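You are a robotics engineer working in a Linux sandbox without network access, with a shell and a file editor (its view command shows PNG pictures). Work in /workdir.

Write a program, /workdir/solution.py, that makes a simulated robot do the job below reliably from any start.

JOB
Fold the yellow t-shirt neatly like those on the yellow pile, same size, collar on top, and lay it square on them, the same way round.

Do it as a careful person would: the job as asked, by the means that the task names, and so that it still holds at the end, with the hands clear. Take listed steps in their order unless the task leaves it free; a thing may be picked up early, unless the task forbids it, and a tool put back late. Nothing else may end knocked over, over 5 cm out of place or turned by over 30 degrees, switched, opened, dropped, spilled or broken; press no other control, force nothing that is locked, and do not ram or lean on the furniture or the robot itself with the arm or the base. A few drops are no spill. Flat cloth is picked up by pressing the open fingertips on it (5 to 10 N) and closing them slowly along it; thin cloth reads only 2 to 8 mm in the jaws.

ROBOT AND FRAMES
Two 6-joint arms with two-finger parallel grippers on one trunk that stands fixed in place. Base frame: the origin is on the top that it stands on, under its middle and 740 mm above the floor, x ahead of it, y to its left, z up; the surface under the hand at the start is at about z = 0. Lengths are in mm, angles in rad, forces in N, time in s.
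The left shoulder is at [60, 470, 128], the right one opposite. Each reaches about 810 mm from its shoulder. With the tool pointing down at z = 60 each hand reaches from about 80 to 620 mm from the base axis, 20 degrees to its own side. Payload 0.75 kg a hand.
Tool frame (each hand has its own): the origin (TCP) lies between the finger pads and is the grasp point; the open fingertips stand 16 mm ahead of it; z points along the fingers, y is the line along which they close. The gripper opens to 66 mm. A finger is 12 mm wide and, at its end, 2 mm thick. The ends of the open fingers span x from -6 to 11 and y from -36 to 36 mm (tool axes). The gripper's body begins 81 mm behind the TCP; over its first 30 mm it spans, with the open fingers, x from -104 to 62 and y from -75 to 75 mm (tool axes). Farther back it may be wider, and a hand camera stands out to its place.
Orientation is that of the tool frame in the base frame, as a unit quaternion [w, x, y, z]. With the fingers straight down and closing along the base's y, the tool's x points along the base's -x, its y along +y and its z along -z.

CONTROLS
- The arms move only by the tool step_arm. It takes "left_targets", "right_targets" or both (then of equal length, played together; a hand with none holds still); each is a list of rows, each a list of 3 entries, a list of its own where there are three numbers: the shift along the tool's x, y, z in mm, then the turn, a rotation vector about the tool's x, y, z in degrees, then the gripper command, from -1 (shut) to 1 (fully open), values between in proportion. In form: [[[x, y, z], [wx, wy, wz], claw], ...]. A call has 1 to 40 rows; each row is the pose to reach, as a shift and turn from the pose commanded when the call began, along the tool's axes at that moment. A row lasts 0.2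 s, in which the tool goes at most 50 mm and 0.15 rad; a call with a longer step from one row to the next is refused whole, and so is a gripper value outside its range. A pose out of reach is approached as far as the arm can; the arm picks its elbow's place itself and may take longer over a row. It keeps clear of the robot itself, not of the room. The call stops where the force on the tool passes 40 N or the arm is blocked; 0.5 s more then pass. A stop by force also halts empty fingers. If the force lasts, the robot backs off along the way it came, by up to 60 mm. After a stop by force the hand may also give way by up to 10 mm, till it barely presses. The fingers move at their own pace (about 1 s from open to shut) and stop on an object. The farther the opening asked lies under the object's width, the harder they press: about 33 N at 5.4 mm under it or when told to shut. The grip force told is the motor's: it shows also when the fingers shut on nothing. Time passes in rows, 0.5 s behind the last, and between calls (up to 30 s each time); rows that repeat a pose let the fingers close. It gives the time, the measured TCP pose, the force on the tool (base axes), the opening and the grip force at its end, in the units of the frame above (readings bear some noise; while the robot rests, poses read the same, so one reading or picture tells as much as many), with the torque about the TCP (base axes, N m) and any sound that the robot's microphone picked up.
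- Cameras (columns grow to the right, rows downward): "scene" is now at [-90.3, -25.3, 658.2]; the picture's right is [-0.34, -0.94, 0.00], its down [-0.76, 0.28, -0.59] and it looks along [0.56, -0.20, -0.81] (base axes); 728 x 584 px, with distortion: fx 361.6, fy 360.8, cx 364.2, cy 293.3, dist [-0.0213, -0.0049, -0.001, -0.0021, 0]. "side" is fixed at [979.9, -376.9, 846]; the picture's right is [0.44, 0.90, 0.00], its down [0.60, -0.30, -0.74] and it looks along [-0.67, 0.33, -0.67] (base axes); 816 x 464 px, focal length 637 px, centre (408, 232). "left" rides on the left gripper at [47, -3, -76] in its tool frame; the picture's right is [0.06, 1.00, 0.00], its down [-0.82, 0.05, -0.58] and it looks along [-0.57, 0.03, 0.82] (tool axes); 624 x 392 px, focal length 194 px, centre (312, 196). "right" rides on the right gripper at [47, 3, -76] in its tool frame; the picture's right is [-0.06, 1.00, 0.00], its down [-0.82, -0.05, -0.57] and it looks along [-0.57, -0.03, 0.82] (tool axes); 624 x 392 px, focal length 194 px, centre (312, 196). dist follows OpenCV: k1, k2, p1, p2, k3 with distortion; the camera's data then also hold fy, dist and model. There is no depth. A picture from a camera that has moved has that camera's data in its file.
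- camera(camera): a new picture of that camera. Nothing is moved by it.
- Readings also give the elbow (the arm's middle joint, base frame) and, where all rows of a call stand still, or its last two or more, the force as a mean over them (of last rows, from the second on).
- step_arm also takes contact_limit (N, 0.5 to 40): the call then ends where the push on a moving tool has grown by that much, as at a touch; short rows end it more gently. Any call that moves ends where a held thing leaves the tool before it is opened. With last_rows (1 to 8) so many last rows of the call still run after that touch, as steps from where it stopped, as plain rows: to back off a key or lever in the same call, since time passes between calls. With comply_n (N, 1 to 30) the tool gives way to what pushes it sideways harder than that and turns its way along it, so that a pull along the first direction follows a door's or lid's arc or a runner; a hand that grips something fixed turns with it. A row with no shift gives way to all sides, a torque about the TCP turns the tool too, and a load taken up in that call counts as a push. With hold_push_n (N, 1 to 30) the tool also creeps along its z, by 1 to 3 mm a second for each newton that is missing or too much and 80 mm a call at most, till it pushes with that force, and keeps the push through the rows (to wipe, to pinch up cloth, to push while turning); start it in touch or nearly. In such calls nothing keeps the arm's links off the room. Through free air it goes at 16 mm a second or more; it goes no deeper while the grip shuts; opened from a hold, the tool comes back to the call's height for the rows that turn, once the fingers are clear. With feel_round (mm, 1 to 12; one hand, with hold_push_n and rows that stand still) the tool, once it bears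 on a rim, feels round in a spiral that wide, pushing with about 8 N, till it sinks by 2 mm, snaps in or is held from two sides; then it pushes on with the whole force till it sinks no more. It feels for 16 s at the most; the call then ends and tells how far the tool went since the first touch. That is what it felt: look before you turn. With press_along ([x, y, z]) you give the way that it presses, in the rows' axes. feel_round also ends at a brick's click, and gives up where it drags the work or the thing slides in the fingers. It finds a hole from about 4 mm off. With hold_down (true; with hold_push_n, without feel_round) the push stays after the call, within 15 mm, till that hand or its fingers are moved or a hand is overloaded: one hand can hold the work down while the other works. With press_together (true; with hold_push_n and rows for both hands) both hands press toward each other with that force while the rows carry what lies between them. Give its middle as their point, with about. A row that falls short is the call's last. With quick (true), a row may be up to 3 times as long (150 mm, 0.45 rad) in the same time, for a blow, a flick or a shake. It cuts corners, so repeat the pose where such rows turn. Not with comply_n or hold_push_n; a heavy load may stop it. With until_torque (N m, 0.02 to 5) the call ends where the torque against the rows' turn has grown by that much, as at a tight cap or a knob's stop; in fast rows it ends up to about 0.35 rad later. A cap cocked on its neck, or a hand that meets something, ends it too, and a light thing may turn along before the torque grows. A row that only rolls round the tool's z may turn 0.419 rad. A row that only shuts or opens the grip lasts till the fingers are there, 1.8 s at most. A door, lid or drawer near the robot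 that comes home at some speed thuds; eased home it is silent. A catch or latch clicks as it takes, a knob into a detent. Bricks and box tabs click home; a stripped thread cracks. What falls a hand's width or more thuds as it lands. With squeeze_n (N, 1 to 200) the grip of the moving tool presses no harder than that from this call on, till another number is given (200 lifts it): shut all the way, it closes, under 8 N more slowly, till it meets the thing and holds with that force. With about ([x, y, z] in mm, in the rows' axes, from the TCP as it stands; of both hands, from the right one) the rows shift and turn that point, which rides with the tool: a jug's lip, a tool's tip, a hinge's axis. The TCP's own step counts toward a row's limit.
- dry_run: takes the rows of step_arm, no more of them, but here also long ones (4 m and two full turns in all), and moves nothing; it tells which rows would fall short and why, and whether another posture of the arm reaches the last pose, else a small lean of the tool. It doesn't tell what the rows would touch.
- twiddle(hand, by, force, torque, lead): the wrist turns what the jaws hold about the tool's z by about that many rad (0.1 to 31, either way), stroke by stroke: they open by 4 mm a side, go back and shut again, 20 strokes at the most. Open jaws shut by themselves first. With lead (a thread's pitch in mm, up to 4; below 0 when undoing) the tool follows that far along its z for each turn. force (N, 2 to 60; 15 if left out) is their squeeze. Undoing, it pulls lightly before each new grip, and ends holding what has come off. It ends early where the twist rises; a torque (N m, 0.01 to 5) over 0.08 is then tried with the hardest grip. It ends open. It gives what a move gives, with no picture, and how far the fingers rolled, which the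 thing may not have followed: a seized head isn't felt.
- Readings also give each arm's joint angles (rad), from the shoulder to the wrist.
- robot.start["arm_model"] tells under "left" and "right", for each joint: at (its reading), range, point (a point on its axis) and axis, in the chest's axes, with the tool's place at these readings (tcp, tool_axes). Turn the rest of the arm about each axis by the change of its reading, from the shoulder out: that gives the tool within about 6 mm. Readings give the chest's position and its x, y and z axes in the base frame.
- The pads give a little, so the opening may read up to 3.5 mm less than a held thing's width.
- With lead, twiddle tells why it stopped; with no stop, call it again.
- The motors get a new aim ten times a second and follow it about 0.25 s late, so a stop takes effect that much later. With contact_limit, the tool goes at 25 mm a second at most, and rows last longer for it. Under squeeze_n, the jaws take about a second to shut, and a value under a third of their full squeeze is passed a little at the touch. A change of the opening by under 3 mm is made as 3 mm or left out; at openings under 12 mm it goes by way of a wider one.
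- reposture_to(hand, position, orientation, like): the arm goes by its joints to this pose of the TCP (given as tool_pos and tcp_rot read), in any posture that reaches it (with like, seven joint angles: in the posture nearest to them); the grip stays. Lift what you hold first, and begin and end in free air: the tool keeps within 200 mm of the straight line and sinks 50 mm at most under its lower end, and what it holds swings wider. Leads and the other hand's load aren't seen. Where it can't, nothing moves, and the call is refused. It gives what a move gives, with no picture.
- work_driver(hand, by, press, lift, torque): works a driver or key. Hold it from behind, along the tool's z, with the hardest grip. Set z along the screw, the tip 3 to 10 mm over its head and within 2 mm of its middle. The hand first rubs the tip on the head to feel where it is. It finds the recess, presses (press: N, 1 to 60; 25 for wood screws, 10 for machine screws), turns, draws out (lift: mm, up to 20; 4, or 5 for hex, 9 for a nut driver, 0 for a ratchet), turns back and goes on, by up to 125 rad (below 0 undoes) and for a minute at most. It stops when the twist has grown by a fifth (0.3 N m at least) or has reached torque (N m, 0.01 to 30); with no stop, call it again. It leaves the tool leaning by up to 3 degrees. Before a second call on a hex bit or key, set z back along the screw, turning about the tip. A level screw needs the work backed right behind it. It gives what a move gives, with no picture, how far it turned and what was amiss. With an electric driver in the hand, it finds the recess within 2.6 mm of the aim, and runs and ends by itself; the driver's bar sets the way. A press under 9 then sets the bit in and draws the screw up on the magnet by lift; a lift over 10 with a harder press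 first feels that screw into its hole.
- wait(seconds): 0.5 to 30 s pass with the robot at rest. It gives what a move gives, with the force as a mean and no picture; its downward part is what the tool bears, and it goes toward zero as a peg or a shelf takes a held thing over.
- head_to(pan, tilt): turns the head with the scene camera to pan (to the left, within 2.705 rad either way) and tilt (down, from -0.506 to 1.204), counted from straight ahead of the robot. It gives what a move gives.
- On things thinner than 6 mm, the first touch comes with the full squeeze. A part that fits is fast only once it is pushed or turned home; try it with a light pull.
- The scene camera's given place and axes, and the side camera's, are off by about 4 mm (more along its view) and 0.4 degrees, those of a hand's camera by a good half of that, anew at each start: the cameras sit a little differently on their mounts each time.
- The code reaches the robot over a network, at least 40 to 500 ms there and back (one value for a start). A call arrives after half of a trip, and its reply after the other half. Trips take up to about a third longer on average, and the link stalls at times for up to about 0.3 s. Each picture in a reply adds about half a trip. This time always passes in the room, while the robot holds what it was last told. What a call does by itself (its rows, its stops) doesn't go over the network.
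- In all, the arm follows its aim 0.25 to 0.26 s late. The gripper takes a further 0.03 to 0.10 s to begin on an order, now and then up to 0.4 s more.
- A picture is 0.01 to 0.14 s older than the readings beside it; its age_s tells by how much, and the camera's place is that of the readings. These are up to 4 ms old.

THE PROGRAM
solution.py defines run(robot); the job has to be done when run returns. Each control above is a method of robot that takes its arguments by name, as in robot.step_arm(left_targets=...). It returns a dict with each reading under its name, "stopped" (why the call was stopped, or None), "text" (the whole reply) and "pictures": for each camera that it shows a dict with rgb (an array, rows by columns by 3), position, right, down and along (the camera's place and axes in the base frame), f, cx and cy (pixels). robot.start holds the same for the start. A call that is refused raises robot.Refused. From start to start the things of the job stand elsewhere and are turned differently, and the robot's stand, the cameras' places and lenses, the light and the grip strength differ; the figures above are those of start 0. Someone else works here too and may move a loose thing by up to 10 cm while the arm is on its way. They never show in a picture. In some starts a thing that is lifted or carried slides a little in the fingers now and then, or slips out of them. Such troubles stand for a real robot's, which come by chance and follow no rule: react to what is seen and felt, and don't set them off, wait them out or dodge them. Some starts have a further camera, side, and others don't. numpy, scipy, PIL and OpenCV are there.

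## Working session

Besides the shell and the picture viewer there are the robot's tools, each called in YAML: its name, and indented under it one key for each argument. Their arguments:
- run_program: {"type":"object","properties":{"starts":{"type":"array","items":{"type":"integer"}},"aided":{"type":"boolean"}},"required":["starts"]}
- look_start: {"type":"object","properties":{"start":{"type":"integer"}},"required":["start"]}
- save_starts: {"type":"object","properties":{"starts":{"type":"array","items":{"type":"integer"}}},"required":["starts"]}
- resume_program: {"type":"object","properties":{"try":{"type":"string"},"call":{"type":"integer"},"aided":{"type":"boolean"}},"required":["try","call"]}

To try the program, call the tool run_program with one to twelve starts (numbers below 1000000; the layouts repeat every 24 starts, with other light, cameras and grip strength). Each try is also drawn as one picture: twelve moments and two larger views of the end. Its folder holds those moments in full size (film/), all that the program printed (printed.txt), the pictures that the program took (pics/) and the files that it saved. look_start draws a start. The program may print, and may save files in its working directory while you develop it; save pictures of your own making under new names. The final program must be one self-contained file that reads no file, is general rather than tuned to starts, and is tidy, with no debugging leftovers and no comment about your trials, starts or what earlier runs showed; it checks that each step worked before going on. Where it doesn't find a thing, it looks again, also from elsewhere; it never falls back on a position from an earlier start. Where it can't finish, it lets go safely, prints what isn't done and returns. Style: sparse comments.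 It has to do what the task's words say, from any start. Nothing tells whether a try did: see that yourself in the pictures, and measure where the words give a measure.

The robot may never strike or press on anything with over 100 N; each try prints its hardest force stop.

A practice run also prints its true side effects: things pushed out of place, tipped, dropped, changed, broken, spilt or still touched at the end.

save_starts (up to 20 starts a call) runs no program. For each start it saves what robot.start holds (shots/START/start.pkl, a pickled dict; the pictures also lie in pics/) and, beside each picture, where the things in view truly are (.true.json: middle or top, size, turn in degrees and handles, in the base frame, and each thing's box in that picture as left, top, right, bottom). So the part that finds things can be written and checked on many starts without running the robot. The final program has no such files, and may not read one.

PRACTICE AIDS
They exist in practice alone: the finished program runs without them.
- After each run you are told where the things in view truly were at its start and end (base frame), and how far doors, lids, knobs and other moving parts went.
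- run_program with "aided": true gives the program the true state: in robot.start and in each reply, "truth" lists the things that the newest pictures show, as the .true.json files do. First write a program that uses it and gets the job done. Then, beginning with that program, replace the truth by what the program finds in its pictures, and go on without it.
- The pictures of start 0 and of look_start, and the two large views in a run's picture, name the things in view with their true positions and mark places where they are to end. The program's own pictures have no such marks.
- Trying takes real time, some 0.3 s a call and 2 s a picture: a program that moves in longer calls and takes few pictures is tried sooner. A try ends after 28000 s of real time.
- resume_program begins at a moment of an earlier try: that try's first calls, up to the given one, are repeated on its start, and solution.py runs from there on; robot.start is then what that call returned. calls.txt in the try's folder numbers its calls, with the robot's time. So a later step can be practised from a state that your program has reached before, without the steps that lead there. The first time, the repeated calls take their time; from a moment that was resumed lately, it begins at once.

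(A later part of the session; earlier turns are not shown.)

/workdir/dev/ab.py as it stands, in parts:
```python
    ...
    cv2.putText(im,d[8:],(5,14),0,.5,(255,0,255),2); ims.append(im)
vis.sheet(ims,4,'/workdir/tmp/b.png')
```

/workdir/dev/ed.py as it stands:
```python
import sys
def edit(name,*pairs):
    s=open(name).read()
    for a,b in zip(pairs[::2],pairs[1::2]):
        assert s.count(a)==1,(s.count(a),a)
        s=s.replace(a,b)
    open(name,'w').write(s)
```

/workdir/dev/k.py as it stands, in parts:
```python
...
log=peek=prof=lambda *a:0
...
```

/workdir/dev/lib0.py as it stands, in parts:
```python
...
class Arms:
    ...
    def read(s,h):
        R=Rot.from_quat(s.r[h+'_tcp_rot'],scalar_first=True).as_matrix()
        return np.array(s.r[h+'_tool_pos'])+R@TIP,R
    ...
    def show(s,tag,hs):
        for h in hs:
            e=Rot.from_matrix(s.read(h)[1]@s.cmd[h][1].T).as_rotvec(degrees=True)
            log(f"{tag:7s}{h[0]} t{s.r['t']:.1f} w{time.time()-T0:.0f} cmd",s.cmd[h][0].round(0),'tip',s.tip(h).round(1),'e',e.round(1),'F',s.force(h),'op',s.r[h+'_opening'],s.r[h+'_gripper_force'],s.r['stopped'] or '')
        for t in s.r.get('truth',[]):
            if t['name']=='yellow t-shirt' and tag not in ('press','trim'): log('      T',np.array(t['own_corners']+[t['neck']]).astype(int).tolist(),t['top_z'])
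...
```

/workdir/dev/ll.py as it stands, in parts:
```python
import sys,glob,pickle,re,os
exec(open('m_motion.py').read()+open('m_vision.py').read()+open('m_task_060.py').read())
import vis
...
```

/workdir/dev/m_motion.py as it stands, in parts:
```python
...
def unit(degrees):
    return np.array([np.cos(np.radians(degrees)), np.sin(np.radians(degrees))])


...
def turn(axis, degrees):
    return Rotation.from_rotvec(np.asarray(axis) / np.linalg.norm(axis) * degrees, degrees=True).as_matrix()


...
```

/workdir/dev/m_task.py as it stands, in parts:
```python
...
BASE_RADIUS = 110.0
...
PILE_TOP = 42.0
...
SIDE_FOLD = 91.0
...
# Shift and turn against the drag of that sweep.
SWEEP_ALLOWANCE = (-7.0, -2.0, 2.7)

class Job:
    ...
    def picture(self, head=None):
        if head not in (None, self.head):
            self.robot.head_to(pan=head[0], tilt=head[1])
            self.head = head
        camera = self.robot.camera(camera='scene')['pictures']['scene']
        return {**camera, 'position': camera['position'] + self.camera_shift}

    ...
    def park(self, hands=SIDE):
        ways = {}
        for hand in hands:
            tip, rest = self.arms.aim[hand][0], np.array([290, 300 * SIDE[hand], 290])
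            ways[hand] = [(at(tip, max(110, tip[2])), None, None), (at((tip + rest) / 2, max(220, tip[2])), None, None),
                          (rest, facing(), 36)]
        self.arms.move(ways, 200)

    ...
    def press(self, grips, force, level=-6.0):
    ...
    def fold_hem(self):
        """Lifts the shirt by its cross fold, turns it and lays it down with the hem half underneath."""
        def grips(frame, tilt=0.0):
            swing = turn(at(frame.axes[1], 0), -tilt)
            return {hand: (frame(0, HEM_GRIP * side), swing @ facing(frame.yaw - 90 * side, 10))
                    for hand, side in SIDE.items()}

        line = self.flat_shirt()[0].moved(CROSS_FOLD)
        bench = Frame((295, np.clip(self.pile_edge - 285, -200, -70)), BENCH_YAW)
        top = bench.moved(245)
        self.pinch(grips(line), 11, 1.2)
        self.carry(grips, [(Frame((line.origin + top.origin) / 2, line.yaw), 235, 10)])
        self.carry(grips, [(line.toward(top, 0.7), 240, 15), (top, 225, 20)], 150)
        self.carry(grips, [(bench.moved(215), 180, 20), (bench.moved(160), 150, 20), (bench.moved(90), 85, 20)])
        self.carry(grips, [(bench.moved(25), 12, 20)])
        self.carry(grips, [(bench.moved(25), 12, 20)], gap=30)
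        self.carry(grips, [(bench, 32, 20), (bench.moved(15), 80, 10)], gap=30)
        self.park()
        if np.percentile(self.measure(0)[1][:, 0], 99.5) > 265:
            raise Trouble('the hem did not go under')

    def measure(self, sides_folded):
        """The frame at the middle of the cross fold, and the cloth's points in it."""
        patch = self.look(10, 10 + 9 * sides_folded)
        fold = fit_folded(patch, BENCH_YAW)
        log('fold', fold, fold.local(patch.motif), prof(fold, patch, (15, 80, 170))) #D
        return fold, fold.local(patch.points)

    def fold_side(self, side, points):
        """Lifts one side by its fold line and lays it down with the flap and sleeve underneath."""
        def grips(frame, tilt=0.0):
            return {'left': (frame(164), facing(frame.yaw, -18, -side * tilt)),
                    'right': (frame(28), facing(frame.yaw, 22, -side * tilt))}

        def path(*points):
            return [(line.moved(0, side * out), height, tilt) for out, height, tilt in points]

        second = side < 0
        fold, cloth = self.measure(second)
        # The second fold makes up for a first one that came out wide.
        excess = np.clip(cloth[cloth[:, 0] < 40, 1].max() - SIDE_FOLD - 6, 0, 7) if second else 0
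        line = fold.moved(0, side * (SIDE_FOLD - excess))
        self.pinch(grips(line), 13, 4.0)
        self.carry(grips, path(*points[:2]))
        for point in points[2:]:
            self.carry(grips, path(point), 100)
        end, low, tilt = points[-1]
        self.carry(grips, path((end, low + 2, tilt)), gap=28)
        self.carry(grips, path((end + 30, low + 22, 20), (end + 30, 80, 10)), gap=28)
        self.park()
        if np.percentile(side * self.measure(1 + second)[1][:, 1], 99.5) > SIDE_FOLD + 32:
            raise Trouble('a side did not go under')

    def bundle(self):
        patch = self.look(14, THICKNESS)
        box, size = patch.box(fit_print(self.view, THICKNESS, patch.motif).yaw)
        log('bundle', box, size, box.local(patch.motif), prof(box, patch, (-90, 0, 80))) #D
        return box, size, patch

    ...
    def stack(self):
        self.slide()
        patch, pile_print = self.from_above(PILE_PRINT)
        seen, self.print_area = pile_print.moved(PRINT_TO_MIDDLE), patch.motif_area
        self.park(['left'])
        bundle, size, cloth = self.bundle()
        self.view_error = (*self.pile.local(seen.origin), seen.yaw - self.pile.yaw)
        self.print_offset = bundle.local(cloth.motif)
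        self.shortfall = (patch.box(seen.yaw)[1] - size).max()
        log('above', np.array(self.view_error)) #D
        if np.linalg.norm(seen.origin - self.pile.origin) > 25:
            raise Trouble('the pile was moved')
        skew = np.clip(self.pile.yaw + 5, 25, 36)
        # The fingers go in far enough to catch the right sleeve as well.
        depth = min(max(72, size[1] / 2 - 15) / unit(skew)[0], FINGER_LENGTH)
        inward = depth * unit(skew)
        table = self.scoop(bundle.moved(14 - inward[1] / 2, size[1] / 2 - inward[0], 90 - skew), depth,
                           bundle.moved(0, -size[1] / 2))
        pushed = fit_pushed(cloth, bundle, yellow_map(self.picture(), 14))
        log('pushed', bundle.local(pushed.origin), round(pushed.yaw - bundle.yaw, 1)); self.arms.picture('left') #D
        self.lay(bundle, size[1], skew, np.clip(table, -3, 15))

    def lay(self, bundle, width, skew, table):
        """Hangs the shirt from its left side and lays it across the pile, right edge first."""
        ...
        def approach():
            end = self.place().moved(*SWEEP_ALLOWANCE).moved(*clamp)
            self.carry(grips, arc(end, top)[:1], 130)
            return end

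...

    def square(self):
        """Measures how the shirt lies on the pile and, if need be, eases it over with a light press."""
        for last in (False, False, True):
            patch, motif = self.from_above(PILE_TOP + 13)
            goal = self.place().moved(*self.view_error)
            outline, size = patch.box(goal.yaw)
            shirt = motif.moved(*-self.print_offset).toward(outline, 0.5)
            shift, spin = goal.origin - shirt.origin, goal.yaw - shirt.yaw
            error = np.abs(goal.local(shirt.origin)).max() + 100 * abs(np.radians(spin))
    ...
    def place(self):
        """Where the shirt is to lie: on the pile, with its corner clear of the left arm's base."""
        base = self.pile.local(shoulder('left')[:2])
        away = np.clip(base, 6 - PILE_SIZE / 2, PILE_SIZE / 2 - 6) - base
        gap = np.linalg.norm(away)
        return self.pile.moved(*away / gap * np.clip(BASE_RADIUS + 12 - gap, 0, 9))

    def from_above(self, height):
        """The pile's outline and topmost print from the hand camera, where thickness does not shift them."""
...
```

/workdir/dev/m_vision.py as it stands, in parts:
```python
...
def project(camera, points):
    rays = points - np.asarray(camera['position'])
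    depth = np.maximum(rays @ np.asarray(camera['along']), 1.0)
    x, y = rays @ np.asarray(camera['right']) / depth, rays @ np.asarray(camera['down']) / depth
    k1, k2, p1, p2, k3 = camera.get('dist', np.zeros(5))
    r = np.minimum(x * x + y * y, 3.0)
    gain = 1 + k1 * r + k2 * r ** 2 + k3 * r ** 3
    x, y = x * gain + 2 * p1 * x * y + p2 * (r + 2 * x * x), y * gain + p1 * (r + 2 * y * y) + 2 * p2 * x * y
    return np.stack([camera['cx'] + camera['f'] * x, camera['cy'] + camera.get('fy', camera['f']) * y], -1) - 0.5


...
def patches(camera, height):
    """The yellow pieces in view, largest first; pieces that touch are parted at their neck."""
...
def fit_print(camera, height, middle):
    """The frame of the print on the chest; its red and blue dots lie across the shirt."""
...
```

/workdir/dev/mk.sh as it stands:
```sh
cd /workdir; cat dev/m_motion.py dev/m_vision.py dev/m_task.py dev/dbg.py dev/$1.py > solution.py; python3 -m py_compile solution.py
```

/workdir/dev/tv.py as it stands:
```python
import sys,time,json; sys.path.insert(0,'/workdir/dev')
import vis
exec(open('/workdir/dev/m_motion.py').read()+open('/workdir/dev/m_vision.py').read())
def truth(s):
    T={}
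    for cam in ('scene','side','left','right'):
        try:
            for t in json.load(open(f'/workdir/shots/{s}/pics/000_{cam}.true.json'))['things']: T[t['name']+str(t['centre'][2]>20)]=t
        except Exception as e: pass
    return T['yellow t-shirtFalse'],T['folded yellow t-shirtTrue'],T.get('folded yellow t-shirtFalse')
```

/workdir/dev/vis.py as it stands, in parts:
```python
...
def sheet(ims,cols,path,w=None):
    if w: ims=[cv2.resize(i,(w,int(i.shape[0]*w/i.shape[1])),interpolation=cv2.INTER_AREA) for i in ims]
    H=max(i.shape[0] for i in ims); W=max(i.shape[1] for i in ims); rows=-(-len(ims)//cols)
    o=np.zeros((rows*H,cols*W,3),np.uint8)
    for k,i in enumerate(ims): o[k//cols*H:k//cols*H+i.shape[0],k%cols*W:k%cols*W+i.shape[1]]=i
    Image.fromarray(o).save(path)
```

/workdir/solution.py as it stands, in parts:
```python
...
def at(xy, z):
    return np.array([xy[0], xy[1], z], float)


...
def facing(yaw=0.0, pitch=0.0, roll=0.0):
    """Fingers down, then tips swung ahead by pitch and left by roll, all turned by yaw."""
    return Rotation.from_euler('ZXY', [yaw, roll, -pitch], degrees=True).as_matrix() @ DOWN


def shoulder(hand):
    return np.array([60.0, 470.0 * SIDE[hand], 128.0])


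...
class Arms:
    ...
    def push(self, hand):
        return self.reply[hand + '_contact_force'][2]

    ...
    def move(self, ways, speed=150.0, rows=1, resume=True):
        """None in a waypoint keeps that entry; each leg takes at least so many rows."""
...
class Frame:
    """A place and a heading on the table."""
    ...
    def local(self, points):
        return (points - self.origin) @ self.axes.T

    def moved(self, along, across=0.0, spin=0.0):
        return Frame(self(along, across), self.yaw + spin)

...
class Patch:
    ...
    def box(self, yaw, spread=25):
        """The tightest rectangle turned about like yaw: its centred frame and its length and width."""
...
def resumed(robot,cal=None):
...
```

```bash
cd /workdir/dev; cp m_task.py m_task_062.py; python3 - <<'E'
from ed import edit
s=open('m_task.py').read()
a=s.index("    def square(self):"); b=s.index("        self.park(['left'])\n        if error > 25")
new='''    def ease(self, shirt, goal, extra):
        """Presses lightly on the end of the shirt that lies farther off and draws it toward its place."""
        def lack(along):
            return goal(along) - shirt(along) + extra

        # Cloth follows a pull better than a push.
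        end = max((-1, 1), key=lambda end: np.linalg.norm(lack(100 * end)) + 0.3 * end * lack(0) @ goal.axes[0])
        way = np.linalg.norm(lack(80 * end))
        toward = lack(80 * end) / max(way, 1)
        spot, rot = self.pile(48 * end - 12) + 15 * toward, facing(self.pile.yaw)
        self.arms.move({'left': [(at(spot, PILE_TOP + 50), rot, 62)]})
        self.press({'left': (spot, rot)}, 6, PILE_TOP + 11)
        tip = at(spot + min(1.3 * way + 2, 26) * toward, self.arms.aim['left'][0][2])
        self.arms.move({'left': [(tip, facing(self.pile.yaw + goal.yaw - shirt.yaw), None)]}, 30, rows=4)
        self.park(['left'])

    def square(self):
        """Measures how the shirt lies on the pile and, if need be, eases it over."""
        for tolerance in (12, 13, 16, np.inf):
            patch, motif = self.from_above(PILE_TOP + 13)
            goal = self.place().moved(*self.view_error)
            outline, size = patch.box(goal.yaw)
            top = motif.moved(*-self.print_offset)
            shirt = top.toward(outline, 0.5)
            # A collar that droops over the pile's edge does not show in the outline.
            shirt = shirt.moved(max(0, shirt.local(top.origin)[0]))
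            spin = goal.yaw - shirt.yaw
            error = np.abs(goal.local(shirt.origin)).max() + 100 * abs(np.radians(spin))
            corner = min(patch.edge - shoulder('left')[:2], key=np.linalg.norm)
            touches = np.linalg.norm(corner) < BASE_RADIUS + 4
            log('RESULT', goal.local(shirt.origin), round(-spin, 1), round(error), size, round(np.linalg.norm(corner))) #D
            if error < tolerance and (not touches or tolerance == np.inf):
                break
            away = corner / np.linalg.norm(corner)
            self.ease(shirt, goal, touches * away * max(0, 8 - (goal(-80) - shirt(-80)) @ away))
'''
s=s[:a]+new+s[b:]
open('m_task.py','w').write(s)
edit('m_task.py',"np.clip(self.pile_edge - 285, -200, -70)","np.clip(self.pile_edge - 285, -200, -105)",
"        second = side < 0\n        fold, cloth = self.measure(second)\n",
"        def under(cloth):\n            return np.percentile(side * cloth[:, 1], 99.5) < SIDE_FOLD + 32\n\n        second = side < 0\n        fold, cloth = self.measure(second)\n        if under(cloth):\n            return\n",
"        if np.percentile(side * self.measure(1 + second)[1][:, 1], 99.5) > SIDE_FOLD + 32:","        if not under(self.measure(1 + second)[1]):",
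"path((end + 30, low + 22, 20), (end + 30, 80, 10))","path((end + 30, low + 22, 14), (end + 30, 80, 5))",
"SWEEP_ALLOWANCE = (-7.0, -2.0, 2.7)","SWEEP_ALLOWANCE = np.array([-7.5, -0.3, 2.2])",
"""; self.arms.picture('left') #D
        self.lay(bundle, size[1], skew, np.clip(table, -3, 15))

    def lay(self, bundle, width, skew, table):""",
""" #D
        gave = np.array([0, bundle.local(pushed.origin)[1], pushed.yaw - bundle.yaw])
        # The cloth gives way to the fingers about three times as far as its free edges show.
        allowance = SWEEP_ALLOWANCE - np.clip(3 * gave, [0, -14, -5], [0, 8, 5]) - [0, np.clip(table, -3, 6), 0]
        self.lay(bundle, size[1], skew, np.clip(table, -3, 15), allowance)

    def lay(self, bundle, width, skew, table, allowance):""",
"moved(*SWEEP_ALLOWANCE)","moved(*allowance)")
E
cat > j1.py <<'E'
def run(robot):
    J=resumed(robot,([2.5,-0.8,1,-5.9,0,-1.3],[-1.4,-0.2,0.2,2.3,1.7,0.3],[3.2,2.9])); A=J.arms
    J.pile=Frame((351.6,478.6),18.5); J.view_error=(-3.7,-6.7,-0.3); J.print_offset=np.array([-29.1,-5.6]); J.print_area=7500; J.shortfall=0
    J.square()
    for off in ((0,14,0),(-14,0,0),(0,0,7)):
        log('FAKE',off); J.view_error=tuple(np.array((-3.7,-6.7,-0.3))+off)
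        with contextlib.suppress(Trouble): J.square()
E
cat k.py | head -60; bash mk.sh j1
```

```text
exec(open('fake.py').read())
import tv
log=peek=prof=lambda *a:0
area_near=pile_moved=cloth_moved=lambda *a:False
find_fingertip=lambda *a:None
class P: middle=np.zeros(2)
PILES=[(350,330,3),(249,242,14),(215,247,23),(213,255,-8),(283,255,-9),(222,267,26),(248,255,-19),(244,300,-11),(331,404,26),(344,579,2),(374,592,4),(326,432,8)]
for n in map(int,sys.argv[2:] or range(12)):
    print('start',n)
    R=Fake(n); J=Job(R); J.park(); x,y,a=PILES[n]; J.pile=Frame((x,y),a); J.pile_edge=min(J.pile(u,-98)[1] for u in (-105,95))
    c=np.array(tv.truth(n)[0]['own_corners'])[:,:2]; sh=Frame((c[0]+c[1])/2,heading(c[0]-c[1])-90)
    fit_shirt=lambda *a:(sh,1); J.look=lambda *h:P; J.view=J.picture(); P.cells=yellow_map(J.view,3); locate_hand=lambda *a:None; J.calibrate()
    bench=Frame((295,np.clip(J.pile_edge-285,-200,-70)),70).moved(9,5)
    J.measure=lambda a:(bench,np.array([[0,-90],[0,90],[220,90]])); J.fold_hem(); J.fold_side(1,FIRST_SIDE)
    bench=bench.moved(0,52); J.fold_side(-1,SECOND_SIDE)
    L=[bench.moved(105,0)]+[Frame((310,np.clip(J.pile_edge-270,-190,-20)),15)]*9
    J.bundle=lambda *y:(L.pop(0),np.array([215,180]),type('Q',(),dict(motif=np.zeros(2)))); fit_pushed=lambda p,f,c:f.moved(-2,-6,4); J.find_pile=lambda c:0; patches=lambda *a:[type('Q',(),dict(motif_area=8000,motif=J.pile.origin,box=lambda y:(0,np.array([210,175]))))]; fit_print=lambda *a:J.pile.moved(-44); J.stack()
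    patches=lambda *a:[type('Q',(),dict(motif_area=8000,motif=J.pile.origin,edge=J.pile.origin[None],box=lambda y:(J.pile.moved(12,-12,4),np.array([220,190]))))]; J.print_offset=np.array([-44.,0]); J.square()
    R.report(int(sys.argv[1]))
```

```bash
cd /workdir/dev; sed -i 's/-200,-70))/-200,-105))/' k.py; python3 k.py 0 2>&1 | tail -50
```

```text
start 0
start 1
start 2
start 3
start 4
start 5
start 6
start 7
start 8
start 9
start 10
start 11
```

resume_program:
  try: "062_start84"
  call: 104
  aided: true

```text
start 84: the program ran to its end; ended at 313 s after 66 calls; force stops 0; side effects: none; picture: runs/063_start84/film.png
truly, at the start (base frame, mm): yellow t-shirt middle [418.0, 85.0, 2.0], its own corners (two of the hem, then the upper outer ends) [[153.0, 189.0, 2.0], [234.0, -134.0, 2.0], [591.0, -132.0, 3.0], [467.0, 357.0, 3.0]], the middle of its top edge [615.0, 134.0, 2.0], 100% lying open; wooden chest middle [324.0, -305.0, 39.0], turned -90.0 degrees; wooden foot middle [239.0, -360.0, 17.0], turned -90.0 degrees; wooden pelvis middle [325.0, -410.0, 27.0], turned -90.0 degrees; folded yellow t-shirt middle [354.0, 477.0, 31.0], turned -72.0 degrees; wooden foot middle [239.0, -420.0, 17.0], turned -90.0 degrees; folded yellow t-shirt middle [367.0, 477.0, 10.0], turned -74.0 degrees
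truly, at the end (base frame, mm): yellow t-shirt middle [352.0, 467.0, 52.0], its own corners (two of the hem, then the upper outer ends) [[414.0, 515.0, 43.0], [433.0, 486.0, 48.0], [351.0, 520.0, 51.0], [384.0, 445.0, 43.0]], the middle of its top edge [459.0, 522.0, 43.0], 30% lying open; wooden chest middle [324.0, -305.0, 39.0], turned -90.0 degrees; wooden foot middle [239.0, -360.0, 17.0], turned -90.0 degrees; wooden pelvis middle [325.0, -410.0, 27.0], turned -90.0 degrees; wooden foot middle [239.0, -420.0, 17.0], turned -90.0 degrees; folded yellow t-shirt middle [354.0, 483.0, 31.0], turned -71.0 degrees; folded yellow t-shirt middle [367.0, 481.0, 10.0], turned -74.0 degrees; figure plinth middle [295.0, -540.0, 15.0], turned -90.0 degrees; wooden thigh middle [354.0, -665.0, 51.0], turned -90.0 degrees
```

```bash
cd /workdir/dev; grep -E '^(RESULT|FAKE|ease|press|TROU|      T)' ../runs/063_start84/log.txt | cut -c1-130; cat > ab3.py <<'E'
import sys,glob,pickle
exec(open('m_motion.py').read()+open('m_vision.py').read())
import vis
ims=[]
get=lambda d:[c for c in map(vis.load,sorted(glob.glob(f'../runs/{d}/pics/*left.png'))) if 335<c['position'][2]<385]
a=get(sys.argv[1])[-int(sys.argv[2])]
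p=min([p for p in patches(a,39) if p.motif is not None],key=lambda p:np.linalg.norm(p.motif-a['position'][:2])); F=fit_print(a,39,p.motif).moved(44)
p=min(patches(a,30),key=lambda p:np.linalg.norm(p.middle-F.origin))
g=np.arange(150,-150,-1/1.2); U,W=np.meshgrid(g,g,indexing='ij'); XY=F.origin+np.dstack([U,W])@F.axes
for n,b in enumerate(get(sys.argv[3])):
    z=54.
    im=cv2.remap(b['rgb'],project(b,np.dstack([XY,np.full(U.shape,z)])).astype(np.float32),None,cv2.INTER_CUBIC); k=lambda u,v:(int((150-v)*1.2),int((150-u)*1.2))
    for e in F.local(p.edge): cv2.circle(im,k(*e),0,(255,0,255),1)
    q=min(patches(b,z),key=lambda p:np.linalg.norm(p.middle-F.origin)); B,s=q.box(F.yaw); E=F.local(q.edge); nn=E[E[:,0]<-50,1]; f=E[E[:,0]>50,1]
    print(n,'box',s.round(),F.local(B.origin).round(),round(B.yaw-F.yaw,1),'ext',np.round([E[:,0].min(),E[:,0].max(),nn.max(),nn.min(),f.max(),f.min()]),'print',F.local(q.motif).round(),round(fit_print(b,z,q.motif).yaw-F.yaw,1))
    cv2.putText(im,f' {n}',(5,14),0,.5,(255,0,255),2); ims.append(im)
vis.sheet(ims,5,'/workdir/tmp/b.png')
E
python3 ab3.py 062_start84 4 063_start84
```

```text
      T [[414, 515, 43], [434, 486, 49], [352, 520, 51], [385, 444, 43], [459, 522, 43], [354, 466, 74]] 53.0
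RESULT [ 5.9 -6.9] 10.6 25 [213.8 184.8] 157
ease t195.8 w1175 | l [286 472  92] e[-2  3  6] F[12 -1  1] op 61.9 0 
press t197.3 w1183 | l [286 472  53] e[0 4 3] F[0 0 6] op 61.9 0 
ease t198.9 w1206 | l [270 492  53] e[1 3 3] F[13 -1 -4] op 61.9 0 
RESULT [ 4.9 -5.9] 10.4 24 [213.6 183.9] 157
ease t206.3 w1229 | l [286 472  92] e[-1  1  3] F[12  0  1] op 62.7 0 
press t207.9 w1236 | l [286 472  53] e[0 3 4] F[ 0 -1  6] op 59.7 0 
ease t210.1 w1256 | l [271 493  53] e[1 5 2] F[12 -1 -1] op 62.7 0 
RESULT [ 4.5 -6. ] 10.2 24 [213.6 184. ] 157
ease t217.5 w1271 | l [286 472  92] e[-2 -1  1] F[12  0  1] op 61.9 0 
press t218.9 w1276 | l [286 472  53] e[1 3 3] F[ 0 -1  7] op 61.9 0 
ease t220.6 w1291 | l [272 493  53] e[2 4 2] F[12 -1 -3] op 61.9 0 
RESULT [ 4.5 -5.6] 10.4 24 [213.8 184.8] 157
FAKE (0, 14, 0)
RESULT [  5.3 -19.7] 10.1 37 [213.6 184.5] 158
ease t233.3 w1313 | l [287 473  92] e[-2  3  5] F[11  1  1] op 63.1 0 
press t235.4 w1322 | l [287 473  53] e[-1  3  3] F[0 2 7] op 62.7 1 
ease t237.6 w1340 | l [275 495  53] e[0 2 2] F[10  0 -1] op 60.0 0 
RESULT [  4.6 -19.2] 10.0 37 [213.8 183.6] 158
ease t245.3 w1358 | l [288 473  92] e[0 4 2] F[11 -1  1] op 63.1 0 
press t246.8 w1363 | l [288 473  53] e[0 4 4] F[0 1 7] op 63.1 0 
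ease t249.0 w1379 | l [275 496  53] e[0 4 3] F[10 -1 -1] op 63.1 0 
RESULT [  4.9 -18.9] 9.9 36 [213.7 183.3] 158
ease t256.6 w1396 | l [287 473  92] e[1 1 3] F[12 -1  1] op 63.1 0 
press t258.1 w1400 | l [287 473  53] e[0 3 4] F[1 1 6] op 63.1 0 
ease t260.3 w1418 | l [275 496  53] e[0 3 2] F[ 4 -1 -4] op 60.0 0 
RESULT [  4.9 -19.2] 9.5 36 [213.3 184.8] 158
TROUBLE the shirt covers 213 by 185 mm and lies up to 36 mm off
FAKE (-14, 0, 0)
RESULT [18.4 -5. ] 10.2 36 [214.2 184.2] 158
ease t273.2 w1441 | l [281 466  92] e[-2  2  0] F[10  0  1] op 62.7 0 
press t275.2 w1449 | l [281 466  53] e[0 5 1] F[1 1 7] op 60.0 0 
ease t276.9 w1464 | l [258 478  53] e[2 5 2] F[12 -2  1] op 62.3 0 
RESULT [18.4 -5.6] 10.0 36 [214.1 183.6] 158
ease t284.4 w1479 | l [281 466  92] e[0 1 1] F[12  1  1] op 62.7 0 
press t286.0 w1484 | l [281 466  53] e[0 4 3] F[ 1 -2  7] op 60.0 0 
ease t288.3 w1502 | l [258 478  53] e[1 5 2] F[11  0 -1] op 60.0 2 
RESULT [17.9 -4.7] 10.3 36 [214.4 185. ] 156
ease t295.7 w1518 | l [281 466  92] e[-2  2  5] F[11  0  2] op 62.7 0 
press t297.2 w1521 | l [281 466  53] e[1 3 4] F[ 1 -2  7] op 62.7 0 
ease t299.4 w1538 | l [258 478  53] e[1 4 2] F[11  0  0] op 62.7 0 
RESULT [17.8 -5. ] 10.3 36 [213.7 184.8] 156
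TROUBLE the shirt covers 214 by 185 mm and lies up to 36 mm off
FAKE (0, 0, 7)
RESULT [ 3.5 -5.7] 2.8 11 [213.9 184.1] 158
0 box [217. 185.] [ 2. -6.] 12.0 ext [-122.  122.   80. -118.  101.  -89.] print [-21. -19.] 9.5
1 box [217. 185.] [ 2. -6.] 12.0 ext [-122.  121.   81. -117.  101.  -88.] print [-22. -18.] 9.7
2 box [217. 184.] [ 1. -6.] 10.5 ext [-122.  120.   81. -117.  101.  -88.] print [-22. -17.] 9.7
3 box [217. 185.] [ 2. -7.] 10.0 ext [-121.  121.   81. -117.  101.  -89.] print [-22. -17.] 9.5
4 box [217. 184.] [ 2. -6.] 11.0 ext [-121.  121.   80. -116.  101.  -88.] print [-22. -17.] 9.5
5 box [217. 184.] [ 2. -6.] 11.0 ext [-122.  121.   80. -116.  101.  -87.] print [-22. -16.] 9.3
6 box [217. 184.] [ 2. -6.] 10.5 ext [-121.  120.   81. -116.  100.  -89.] print [-22. -16.] 9.0
7 box [216. 185.] [ 2. -6.] 11.5 ext [-121.  121.   81. -116.  101.  -89.] print [-22. -15.] 9.1
8 box [217. 184.] [ 1. -5.] 11.5 ext [-122.  121.   81. -116.  101.  -88.] print [-23. -15.] 9.2
9 box [217. 185.] [ 2. -6.] 11.0 ext [-121.  120.   80. -117.  100.  -89.] print [-23. -16.] 9.3
10 box [218. 185.] [ 2. -5.] 11.0 ext [-123.  121.   81. -116.  101.  -88.] print [-23. -15.] 9.5
11 box [217. 185.] [ 1. -6.] 10.5 ext [-123.  121.   81. -116.  101.  -89.] print [-23. -16.] 9.4
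12 box [217. 185.] [ 2. -6.] 11.5 ext [-121.  121.   80. -116.  101.  -89.] print [-23. -16.] 9.4
```

View /workdir/tmp/b.png

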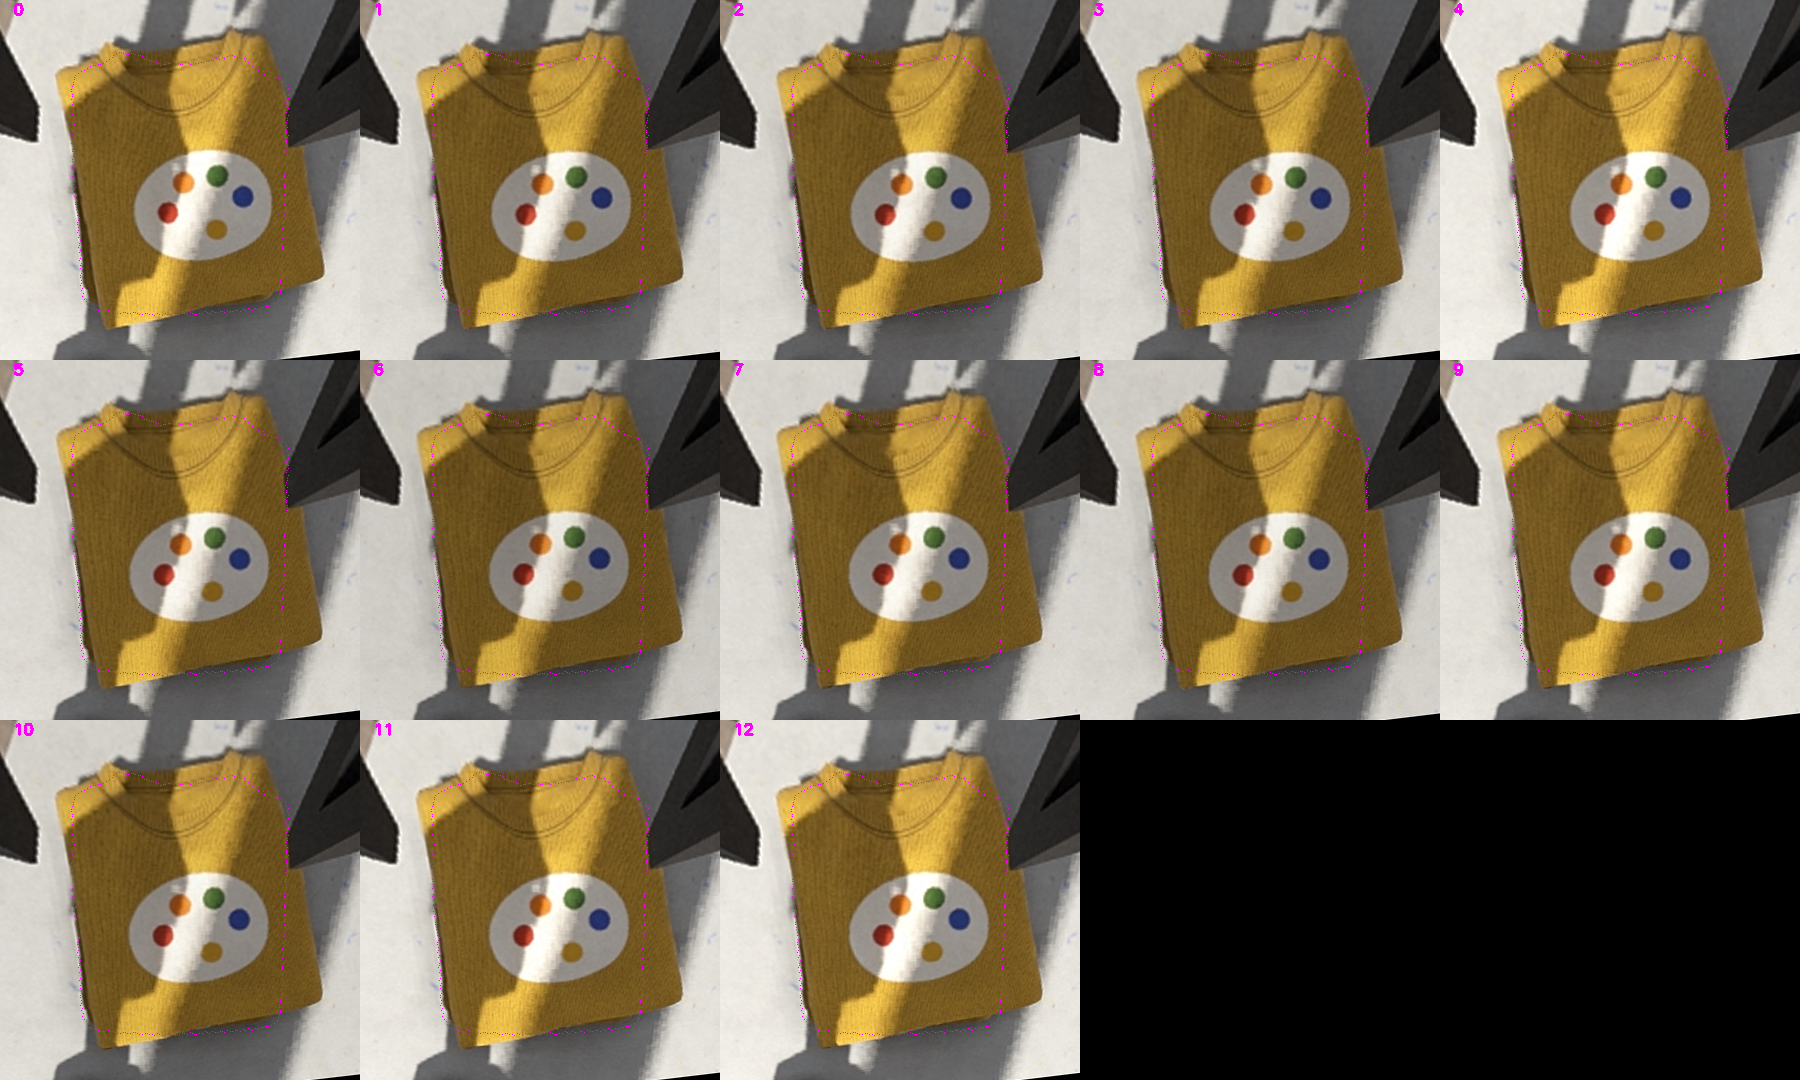

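```bash
cd /workdir/dev; python3 - <<'E'
from ed import edit
edit('m_task.py',"""        self.arms.move({'left': [(at(spot, PILE_TOP + 50), rot, 62)]})
        self.press({'left': (spot, rot)}, 6, PILE_TOP + 11)""","""        self.arms.move({'left': [(at(spot, PILE_TOP + height), rot, 62) for height in (100, 35)]})
        self.press({'left': (spot, rot)}, 5, PILE_TOP + 8)""")
E
cat > j1.py <<'E'
def run(robot):
    J=resumed(robot,([2.5,-0.8,1,-5.9,0,-1.3],[-1.4,-0.2,0.2,2.3,1.7,0.3],[3.2,2.9])); A=J.arms
    J.pile=Frame((351.6,478.6),18.5); J.view_error=(-3.7,-6.7,-0.3); J.print_offset=np.array([-29.1,-5.6]); J.print_area=7500; J.shortfall=0
    J.square()
    for off in ((-14,0,0),):
        log('FAKE',off); J.view_error=tuple(np.array((-3.7,-6.7,-0.3))+off)
        with contextlib.suppress(Trouble): J.square()
E
bash mk.sh j1
```

```text
(no output)
```

resume_program:
  try: "062_start84"
  call: 104
  aided: true

```text
start 84: the program ran to its end; ended at 264 s after 42 calls; force stops 0; side effects: none; picture: runs/064_start84/film.png
truly, at the start (base frame, mm): yellow t-shirt middle [418.0, 85.0, 2.0], its own corners (two of the hem, then the upper outer ends) [[153.0, 189.0, 2.0], [234.0, -134.0, 2.0], [591.0, -132.0, 3.0], [467.0, 357.0, 3.0]], the middle of its top edge [615.0, 134.0, 2.0], 100% lying open; wooden chest middle [324.0, -305.0, 39.0], turned -90.0 degrees; wooden foot middle [239.0, -360.0, 17.0], turned -90.0 degrees; wooden pelvis middle [325.0, -410.0, 27.0], turned -90.0 degrees; folded yellow t-shirt middle [354.0, 477.0, 31.0], turned -72.0 degrees; wooden foot middle [239.0, -420.0, 17.0], turned -90.0 degrees; folded yellow t-shirt middle [367.0, 477.0, 10.0], turned -74.0 degrees
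truly, at the end (base frame, mm): yellow t-shirt middle [340.0, 468.0, 52.0], its own corners (two of the hem, then the upper outer ends) [[407.0, 512.0, 43.0], [428.0, 478.0, 49.0], [344.0, 521.0, 51.0], [376.0, 445.0, 43.0]], the middle of its top edge [452.0, 504.0, 43.0], 29% lying open; wooden chest middle [324.0, -305.0, 39.0], turned -90.0 degrees; wooden foot middle [239.0, -360.0, 17.0], turned -90.0 degrees; wooden pelvis middle [325.0, -410.0, 27.0], turned -90.0 degrees; wooden foot middle [239.0, -420.0, 17.0], turned -90.0 degrees; folded yellow t-shirt middle [354.0, 483.0, 31.0], turned -71.0 degrees; folded yellow t-shirt middle [367.0, 481.0, 10.0], turned -74.0 degrees; figure plinth middle [295.0, -540.0, 15.0], turned -90.0 degrees
```

```bash
cd /workdir/dev; grep -E '^(RESULT|FAKE|ease|press|TROU|      T)' ../runs/064_start84/log.txt | cut -c1-130; python3 ab3.py 062_start84 4 064_start84
```

```text
      T [[414, 515, 43], [434, 486, 49], [352, 520, 51], [385, 444, 43], [459, 522, 43], [354, 466, 74]] 53.0
RESULT [ 6.  -7.2] 10.1 25 [214.1 184.6] 157
ease t196.2 w8 | l [286 472  77] e[2 2 5] F[ 1 -1  7] op 61.9 0 
press t197.5 w16 | l [286 472  50] e[1 5 4] F[ 0 -2  7] op 61.9 0 
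press t198.3 w26 | l [286 472  44] e[2 5 5] F[ 0  1 10] op 61.9 0 
ease t200.0 w52 | l [270 492  44] e[3 3 4] F[13 -2 -2] op 61.9 0 
      T [[413, 516, 43], [431, 487, 50], [349, 522, 51], [384, 445, 43], [454, 521, 43], [346, 472, 74]] 52.0
RESULT [-2.1  2.2] 8.8 17 [215.2 180.8] 157
ease t207.8 w79 | l [393 477  77] e[-2  2  7] F[2 1 6] op 62.7 0 
press t209.6 w92 | l [393 477  50] e[-1  3  5] F[0 0 5] op 62.7 0 
      T [[413, 515, 43], [431, 487, 50], [349, 522, 51], [384, 445, 42], [454, 522, 43], [347, 471, 70]] 52.0
press t211.0 w107 | l [393 477  42] e[0 3 8] F[ 1 -1 12] op 62.3 0 
ease t212.5 w128 | l [404 459  42] e[4 9 8] F[-12   5   5] op 62.3 0 
      T [[415, 513, 43], [433, 483, 49], [352, 521, 50], [384, 444, 42], [463, 511, 43], [351, 467, 85]] 52.0
      T [[414, 513, 43], [433, 483, 48], [351, 521, 51], [384, 445, 43], [462, 513, 43], [350, 468, 79]] 52.0
RESULT [ 5.2 -5.6] 6.3 17 [212.9 180.6] 159
ease t220.5 w149 | l [285 471  77] e[1 4 3] F[-1 -2  6] op 62.7 0 
press t222.2 w161 | l [285 471  50] e[1 5 3] F[1 0 7] op 59.7 1 
      T [[414, 513, 43], [433, 484, 48], [351, 521, 50], [384, 445, 43], [462, 513, 43], [350, 468, 76]] 52.0
press t223.8 w182 | l [285 471  44] e[1 5 4] F[-2 -1  8] op 60.0 0 
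press t225.2 w202 | l [285 471  40] e[2 5 7] F[-2 -2 22] op 61.9 0 
      T [[414, 513, 43], [433, 484, 48], [351, 521, 50], [384, 445, 43], [462, 514, 43], [350, 468, 73]] 51.0
ease t226.8 w223 | l [271 488  40] e[5 3 7] F[10 -2  7] op 61.6 1 
      T [[414, 513, 43], [431, 485, 50], [350, 522, 51], [383, 445, 43], [457, 518, 43], [346, 473, 72]] 52.0
RESULT [0.1 2.9] 5.4 12 [214.4 179.8] 160
FAKE (-14, 0, 0)
RESULT [14.1  2.5] 5.2 23 [214.5 178.9] 161
ease t239.9 w248 | l [280 460  77] e[-2  2  4] F[1 1 6] op 62.3 0 
press t241.7 w259 | l [280 460  50] e[0 3 1] F[ 1 -2  6] op 61.6 0 
press t242.5 w268 | l [280 460  45] e[1 4 3] F[ 0 -2 12] op 61.6 0 
ease t244.0 w289 | l [258 459  45] e[6 4 3] F[14 -1  5] op 61.6 0 
      T [[407, 514, 43], [426, 485, 50], [343, 523, 51], [379, 445, 43], [451, 519, 43], [339, 473, 71]] 52.0
RESULT [5.9 6.5] 6.4 18 [216.8 182. ] 152
ease t251.8 w307 | l [385 475  77] e[-3  3  5] F[ 1 -1  6] op 62.7 0 
press t253.5 w315 | l [385 475  50] e[0 4 6] F[ 2 -2  6] op 62.3 1 
press t254.9 w328 | l [385 475  44] e[1 4 7] F[ 3  0 11] op 62.3 0 
ease t256.3 w344 | l [385 452  44] e[2 9 7] F[0 5 7] op 62.3 0 
      T [[408, 512, 43], [427, 479, 51], [344, 521, 50], [377, 445, 42], [452, 503, 49], [341, 468, 77]] 52.0
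      T [[407, 512, 43], [428, 478, 49], [344, 521, 51], [376, 445, 43], [452, 504, 43], [340, 468, 73]] 52.0
RESULT [ 7.3 -1.9] 4.3 15 [213. 181.] 152
0 box [217. 185.] [ 2. -6.] 11.5 ext [-122.  122.   80. -118.  101.  -89.] print [-21. -19.] 9.5
1 box [218. 182.] [-2. -2.] 10.5 ext [-122.  116.   83. -107.  101.  -85.] print [-30.  -4.] 6.9
2 box [216. 181.] [ 0. -6.] 7.0 ext [-119.  115.   80. -109.   94.  -89.] print [-22. -15.] 4.9
3 box [217. 181.] [-1. -1.] 8.0 ext [-117.  118.   87. -102.   99.  -86.] print [-28.  -1.] 3.2
4 box [217. 181.] [-1. -1.] 8.0 ext [-117.  118.   86. -102.   98.  -86.] print [-28.  -1.] 3.1
5 box [219. 183.] [-7.  1.] 7.5 ext [-125.  115.   90. -101.  100.  -83.] print [-36.   3.] 4.7
6 box [215. 182.] [-8. -4.] 5.5 ext [-125.  111.   85. -104.   92.  -88.] print [-35.  -8.] 3.0
```

View /workdir/tmp/b.png

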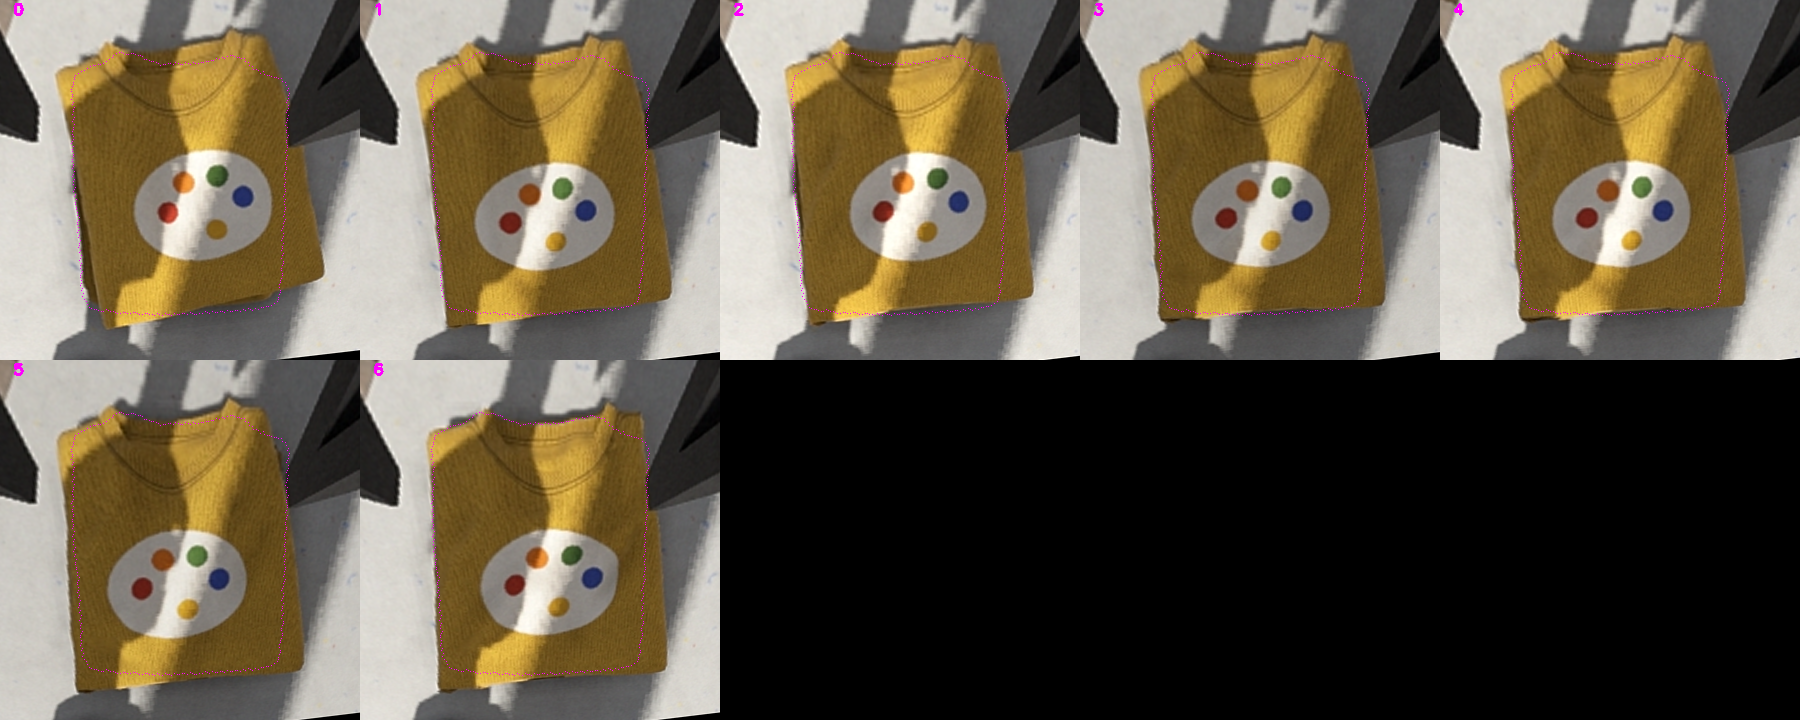

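```bash
cd /workdir/dev; python3 - <<'E'
from ed import edit
edit('m_task.py',"self.pile(48 * end - 12) + 15 * toward, facing(self.pile.yaw)","self.pile(61 * end - 11, 18 * toward @ goal.axes[1]), facing(self.pile.yaw, -12)",
"facing(self.pile.yaw + goal.yaw - shirt.yaw), None","turn([0, 0, 1], goal.yaw - shirt.yaw) @ rot, None")
E
cat > j1.py <<'E'
def run(robot):
    J=resumed(robot,([2.5,-0.8,1,-5.9,0,-1.3],[-1.4,-0.2,0.2,2.3,1.7,0.3],[3.2,2.9])); A=J.arms
    J.pile=Frame((351.6,478.6),18.5); J.view_error=(-3.7,-6.7,-0.3); J.print_offset=np.array([-29.1,-5.6]); J.print_area=7500; J.shortfall=0
    J.square()
    for off in ((15,0,3),):
        log('FAKE',off); J.view_error=tuple(np.array((-3.7,-6.7,-0.3))+off)
        with contextlib.suppress(Trouble): J.square()
    for yaw in (-70,-35):
        with contextlib.suppress(Trouble):
            s=shoulder('left')[:2]+145*unit(-70); A.move({'left':[(at(s,h),facing(yaw,-12),62) for h in (142,50)]},100)
    J.park(['left'])
E
bash mk.sh j1
```

```text
(no output)
```

resume_program:
  try: "062_start84"
  call: 104
  aided: true

```text
start 84: the program ran to its end; ended at 261 s after 38 calls; force stops 0; side effects: none; picture: runs/065_start84/film.png
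truly, at the start (base frame, mm): yellow t-shirt middle [418.0, 85.0, 2.0], its own corners (two of the hem, then the upper outer ends) [[153.0, 189.0, 2.0], [234.0, -134.0, 2.0], [591.0, -132.0, 3.0], [467.0, 357.0, 3.0]], the middle of its top edge [615.0, 134.0, 2.0], 100% lying open; wooden chest middle [324.0, -305.0, 39.0], turned -90.0 degrees; wooden foot middle [239.0, -360.0, 17.0], turned -90.0 degrees; wooden pelvis middle [325.0, -410.0, 27.0], turned -90.0 degrees; folded yellow t-shirt middle [354.0, 477.0, 31.0], turned -72.0 degrees; wooden foot middle [239.0, -420.0, 17.0], turned -90.0 degrees; folded yellow t-shirt middle [367.0, 477.0, 10.0], turned -74.0 degrees
truly, at the end (base frame, mm): yellow t-shirt middle [361.0, 471.0, 52.0], its own corners (two of the hem, then the upper outer ends) [[416.0, 513.0, 43.0], [452.0, 483.0, 49.0], [359.0, 521.0, 51.0], [384.0, 446.0, 43.0]], the middle of its top edge [469.0, 521.0, 32.0], 29% lying open; wooden chest middle [324.0, -305.0, 39.0], turned -90.0 degrees; wooden foot middle [239.0, -360.0, 17.0], turned -90.0 degrees; wooden pelvis middle [325.0, -410.0, 27.0], turned -90.0 degrees; wooden foot middle [239.0, -420.0, 17.0], turned -90.0 degrees; folded yellow t-shirt middle [354.0, 483.0, 31.0], turned -71.0 degrees; folded yellow t-shirt middle [367.0, 481.0, 10.0], turned -74.0 degrees; figure plinth middle [295.0, -540.0, 15.0], turned -90.0 degrees
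```

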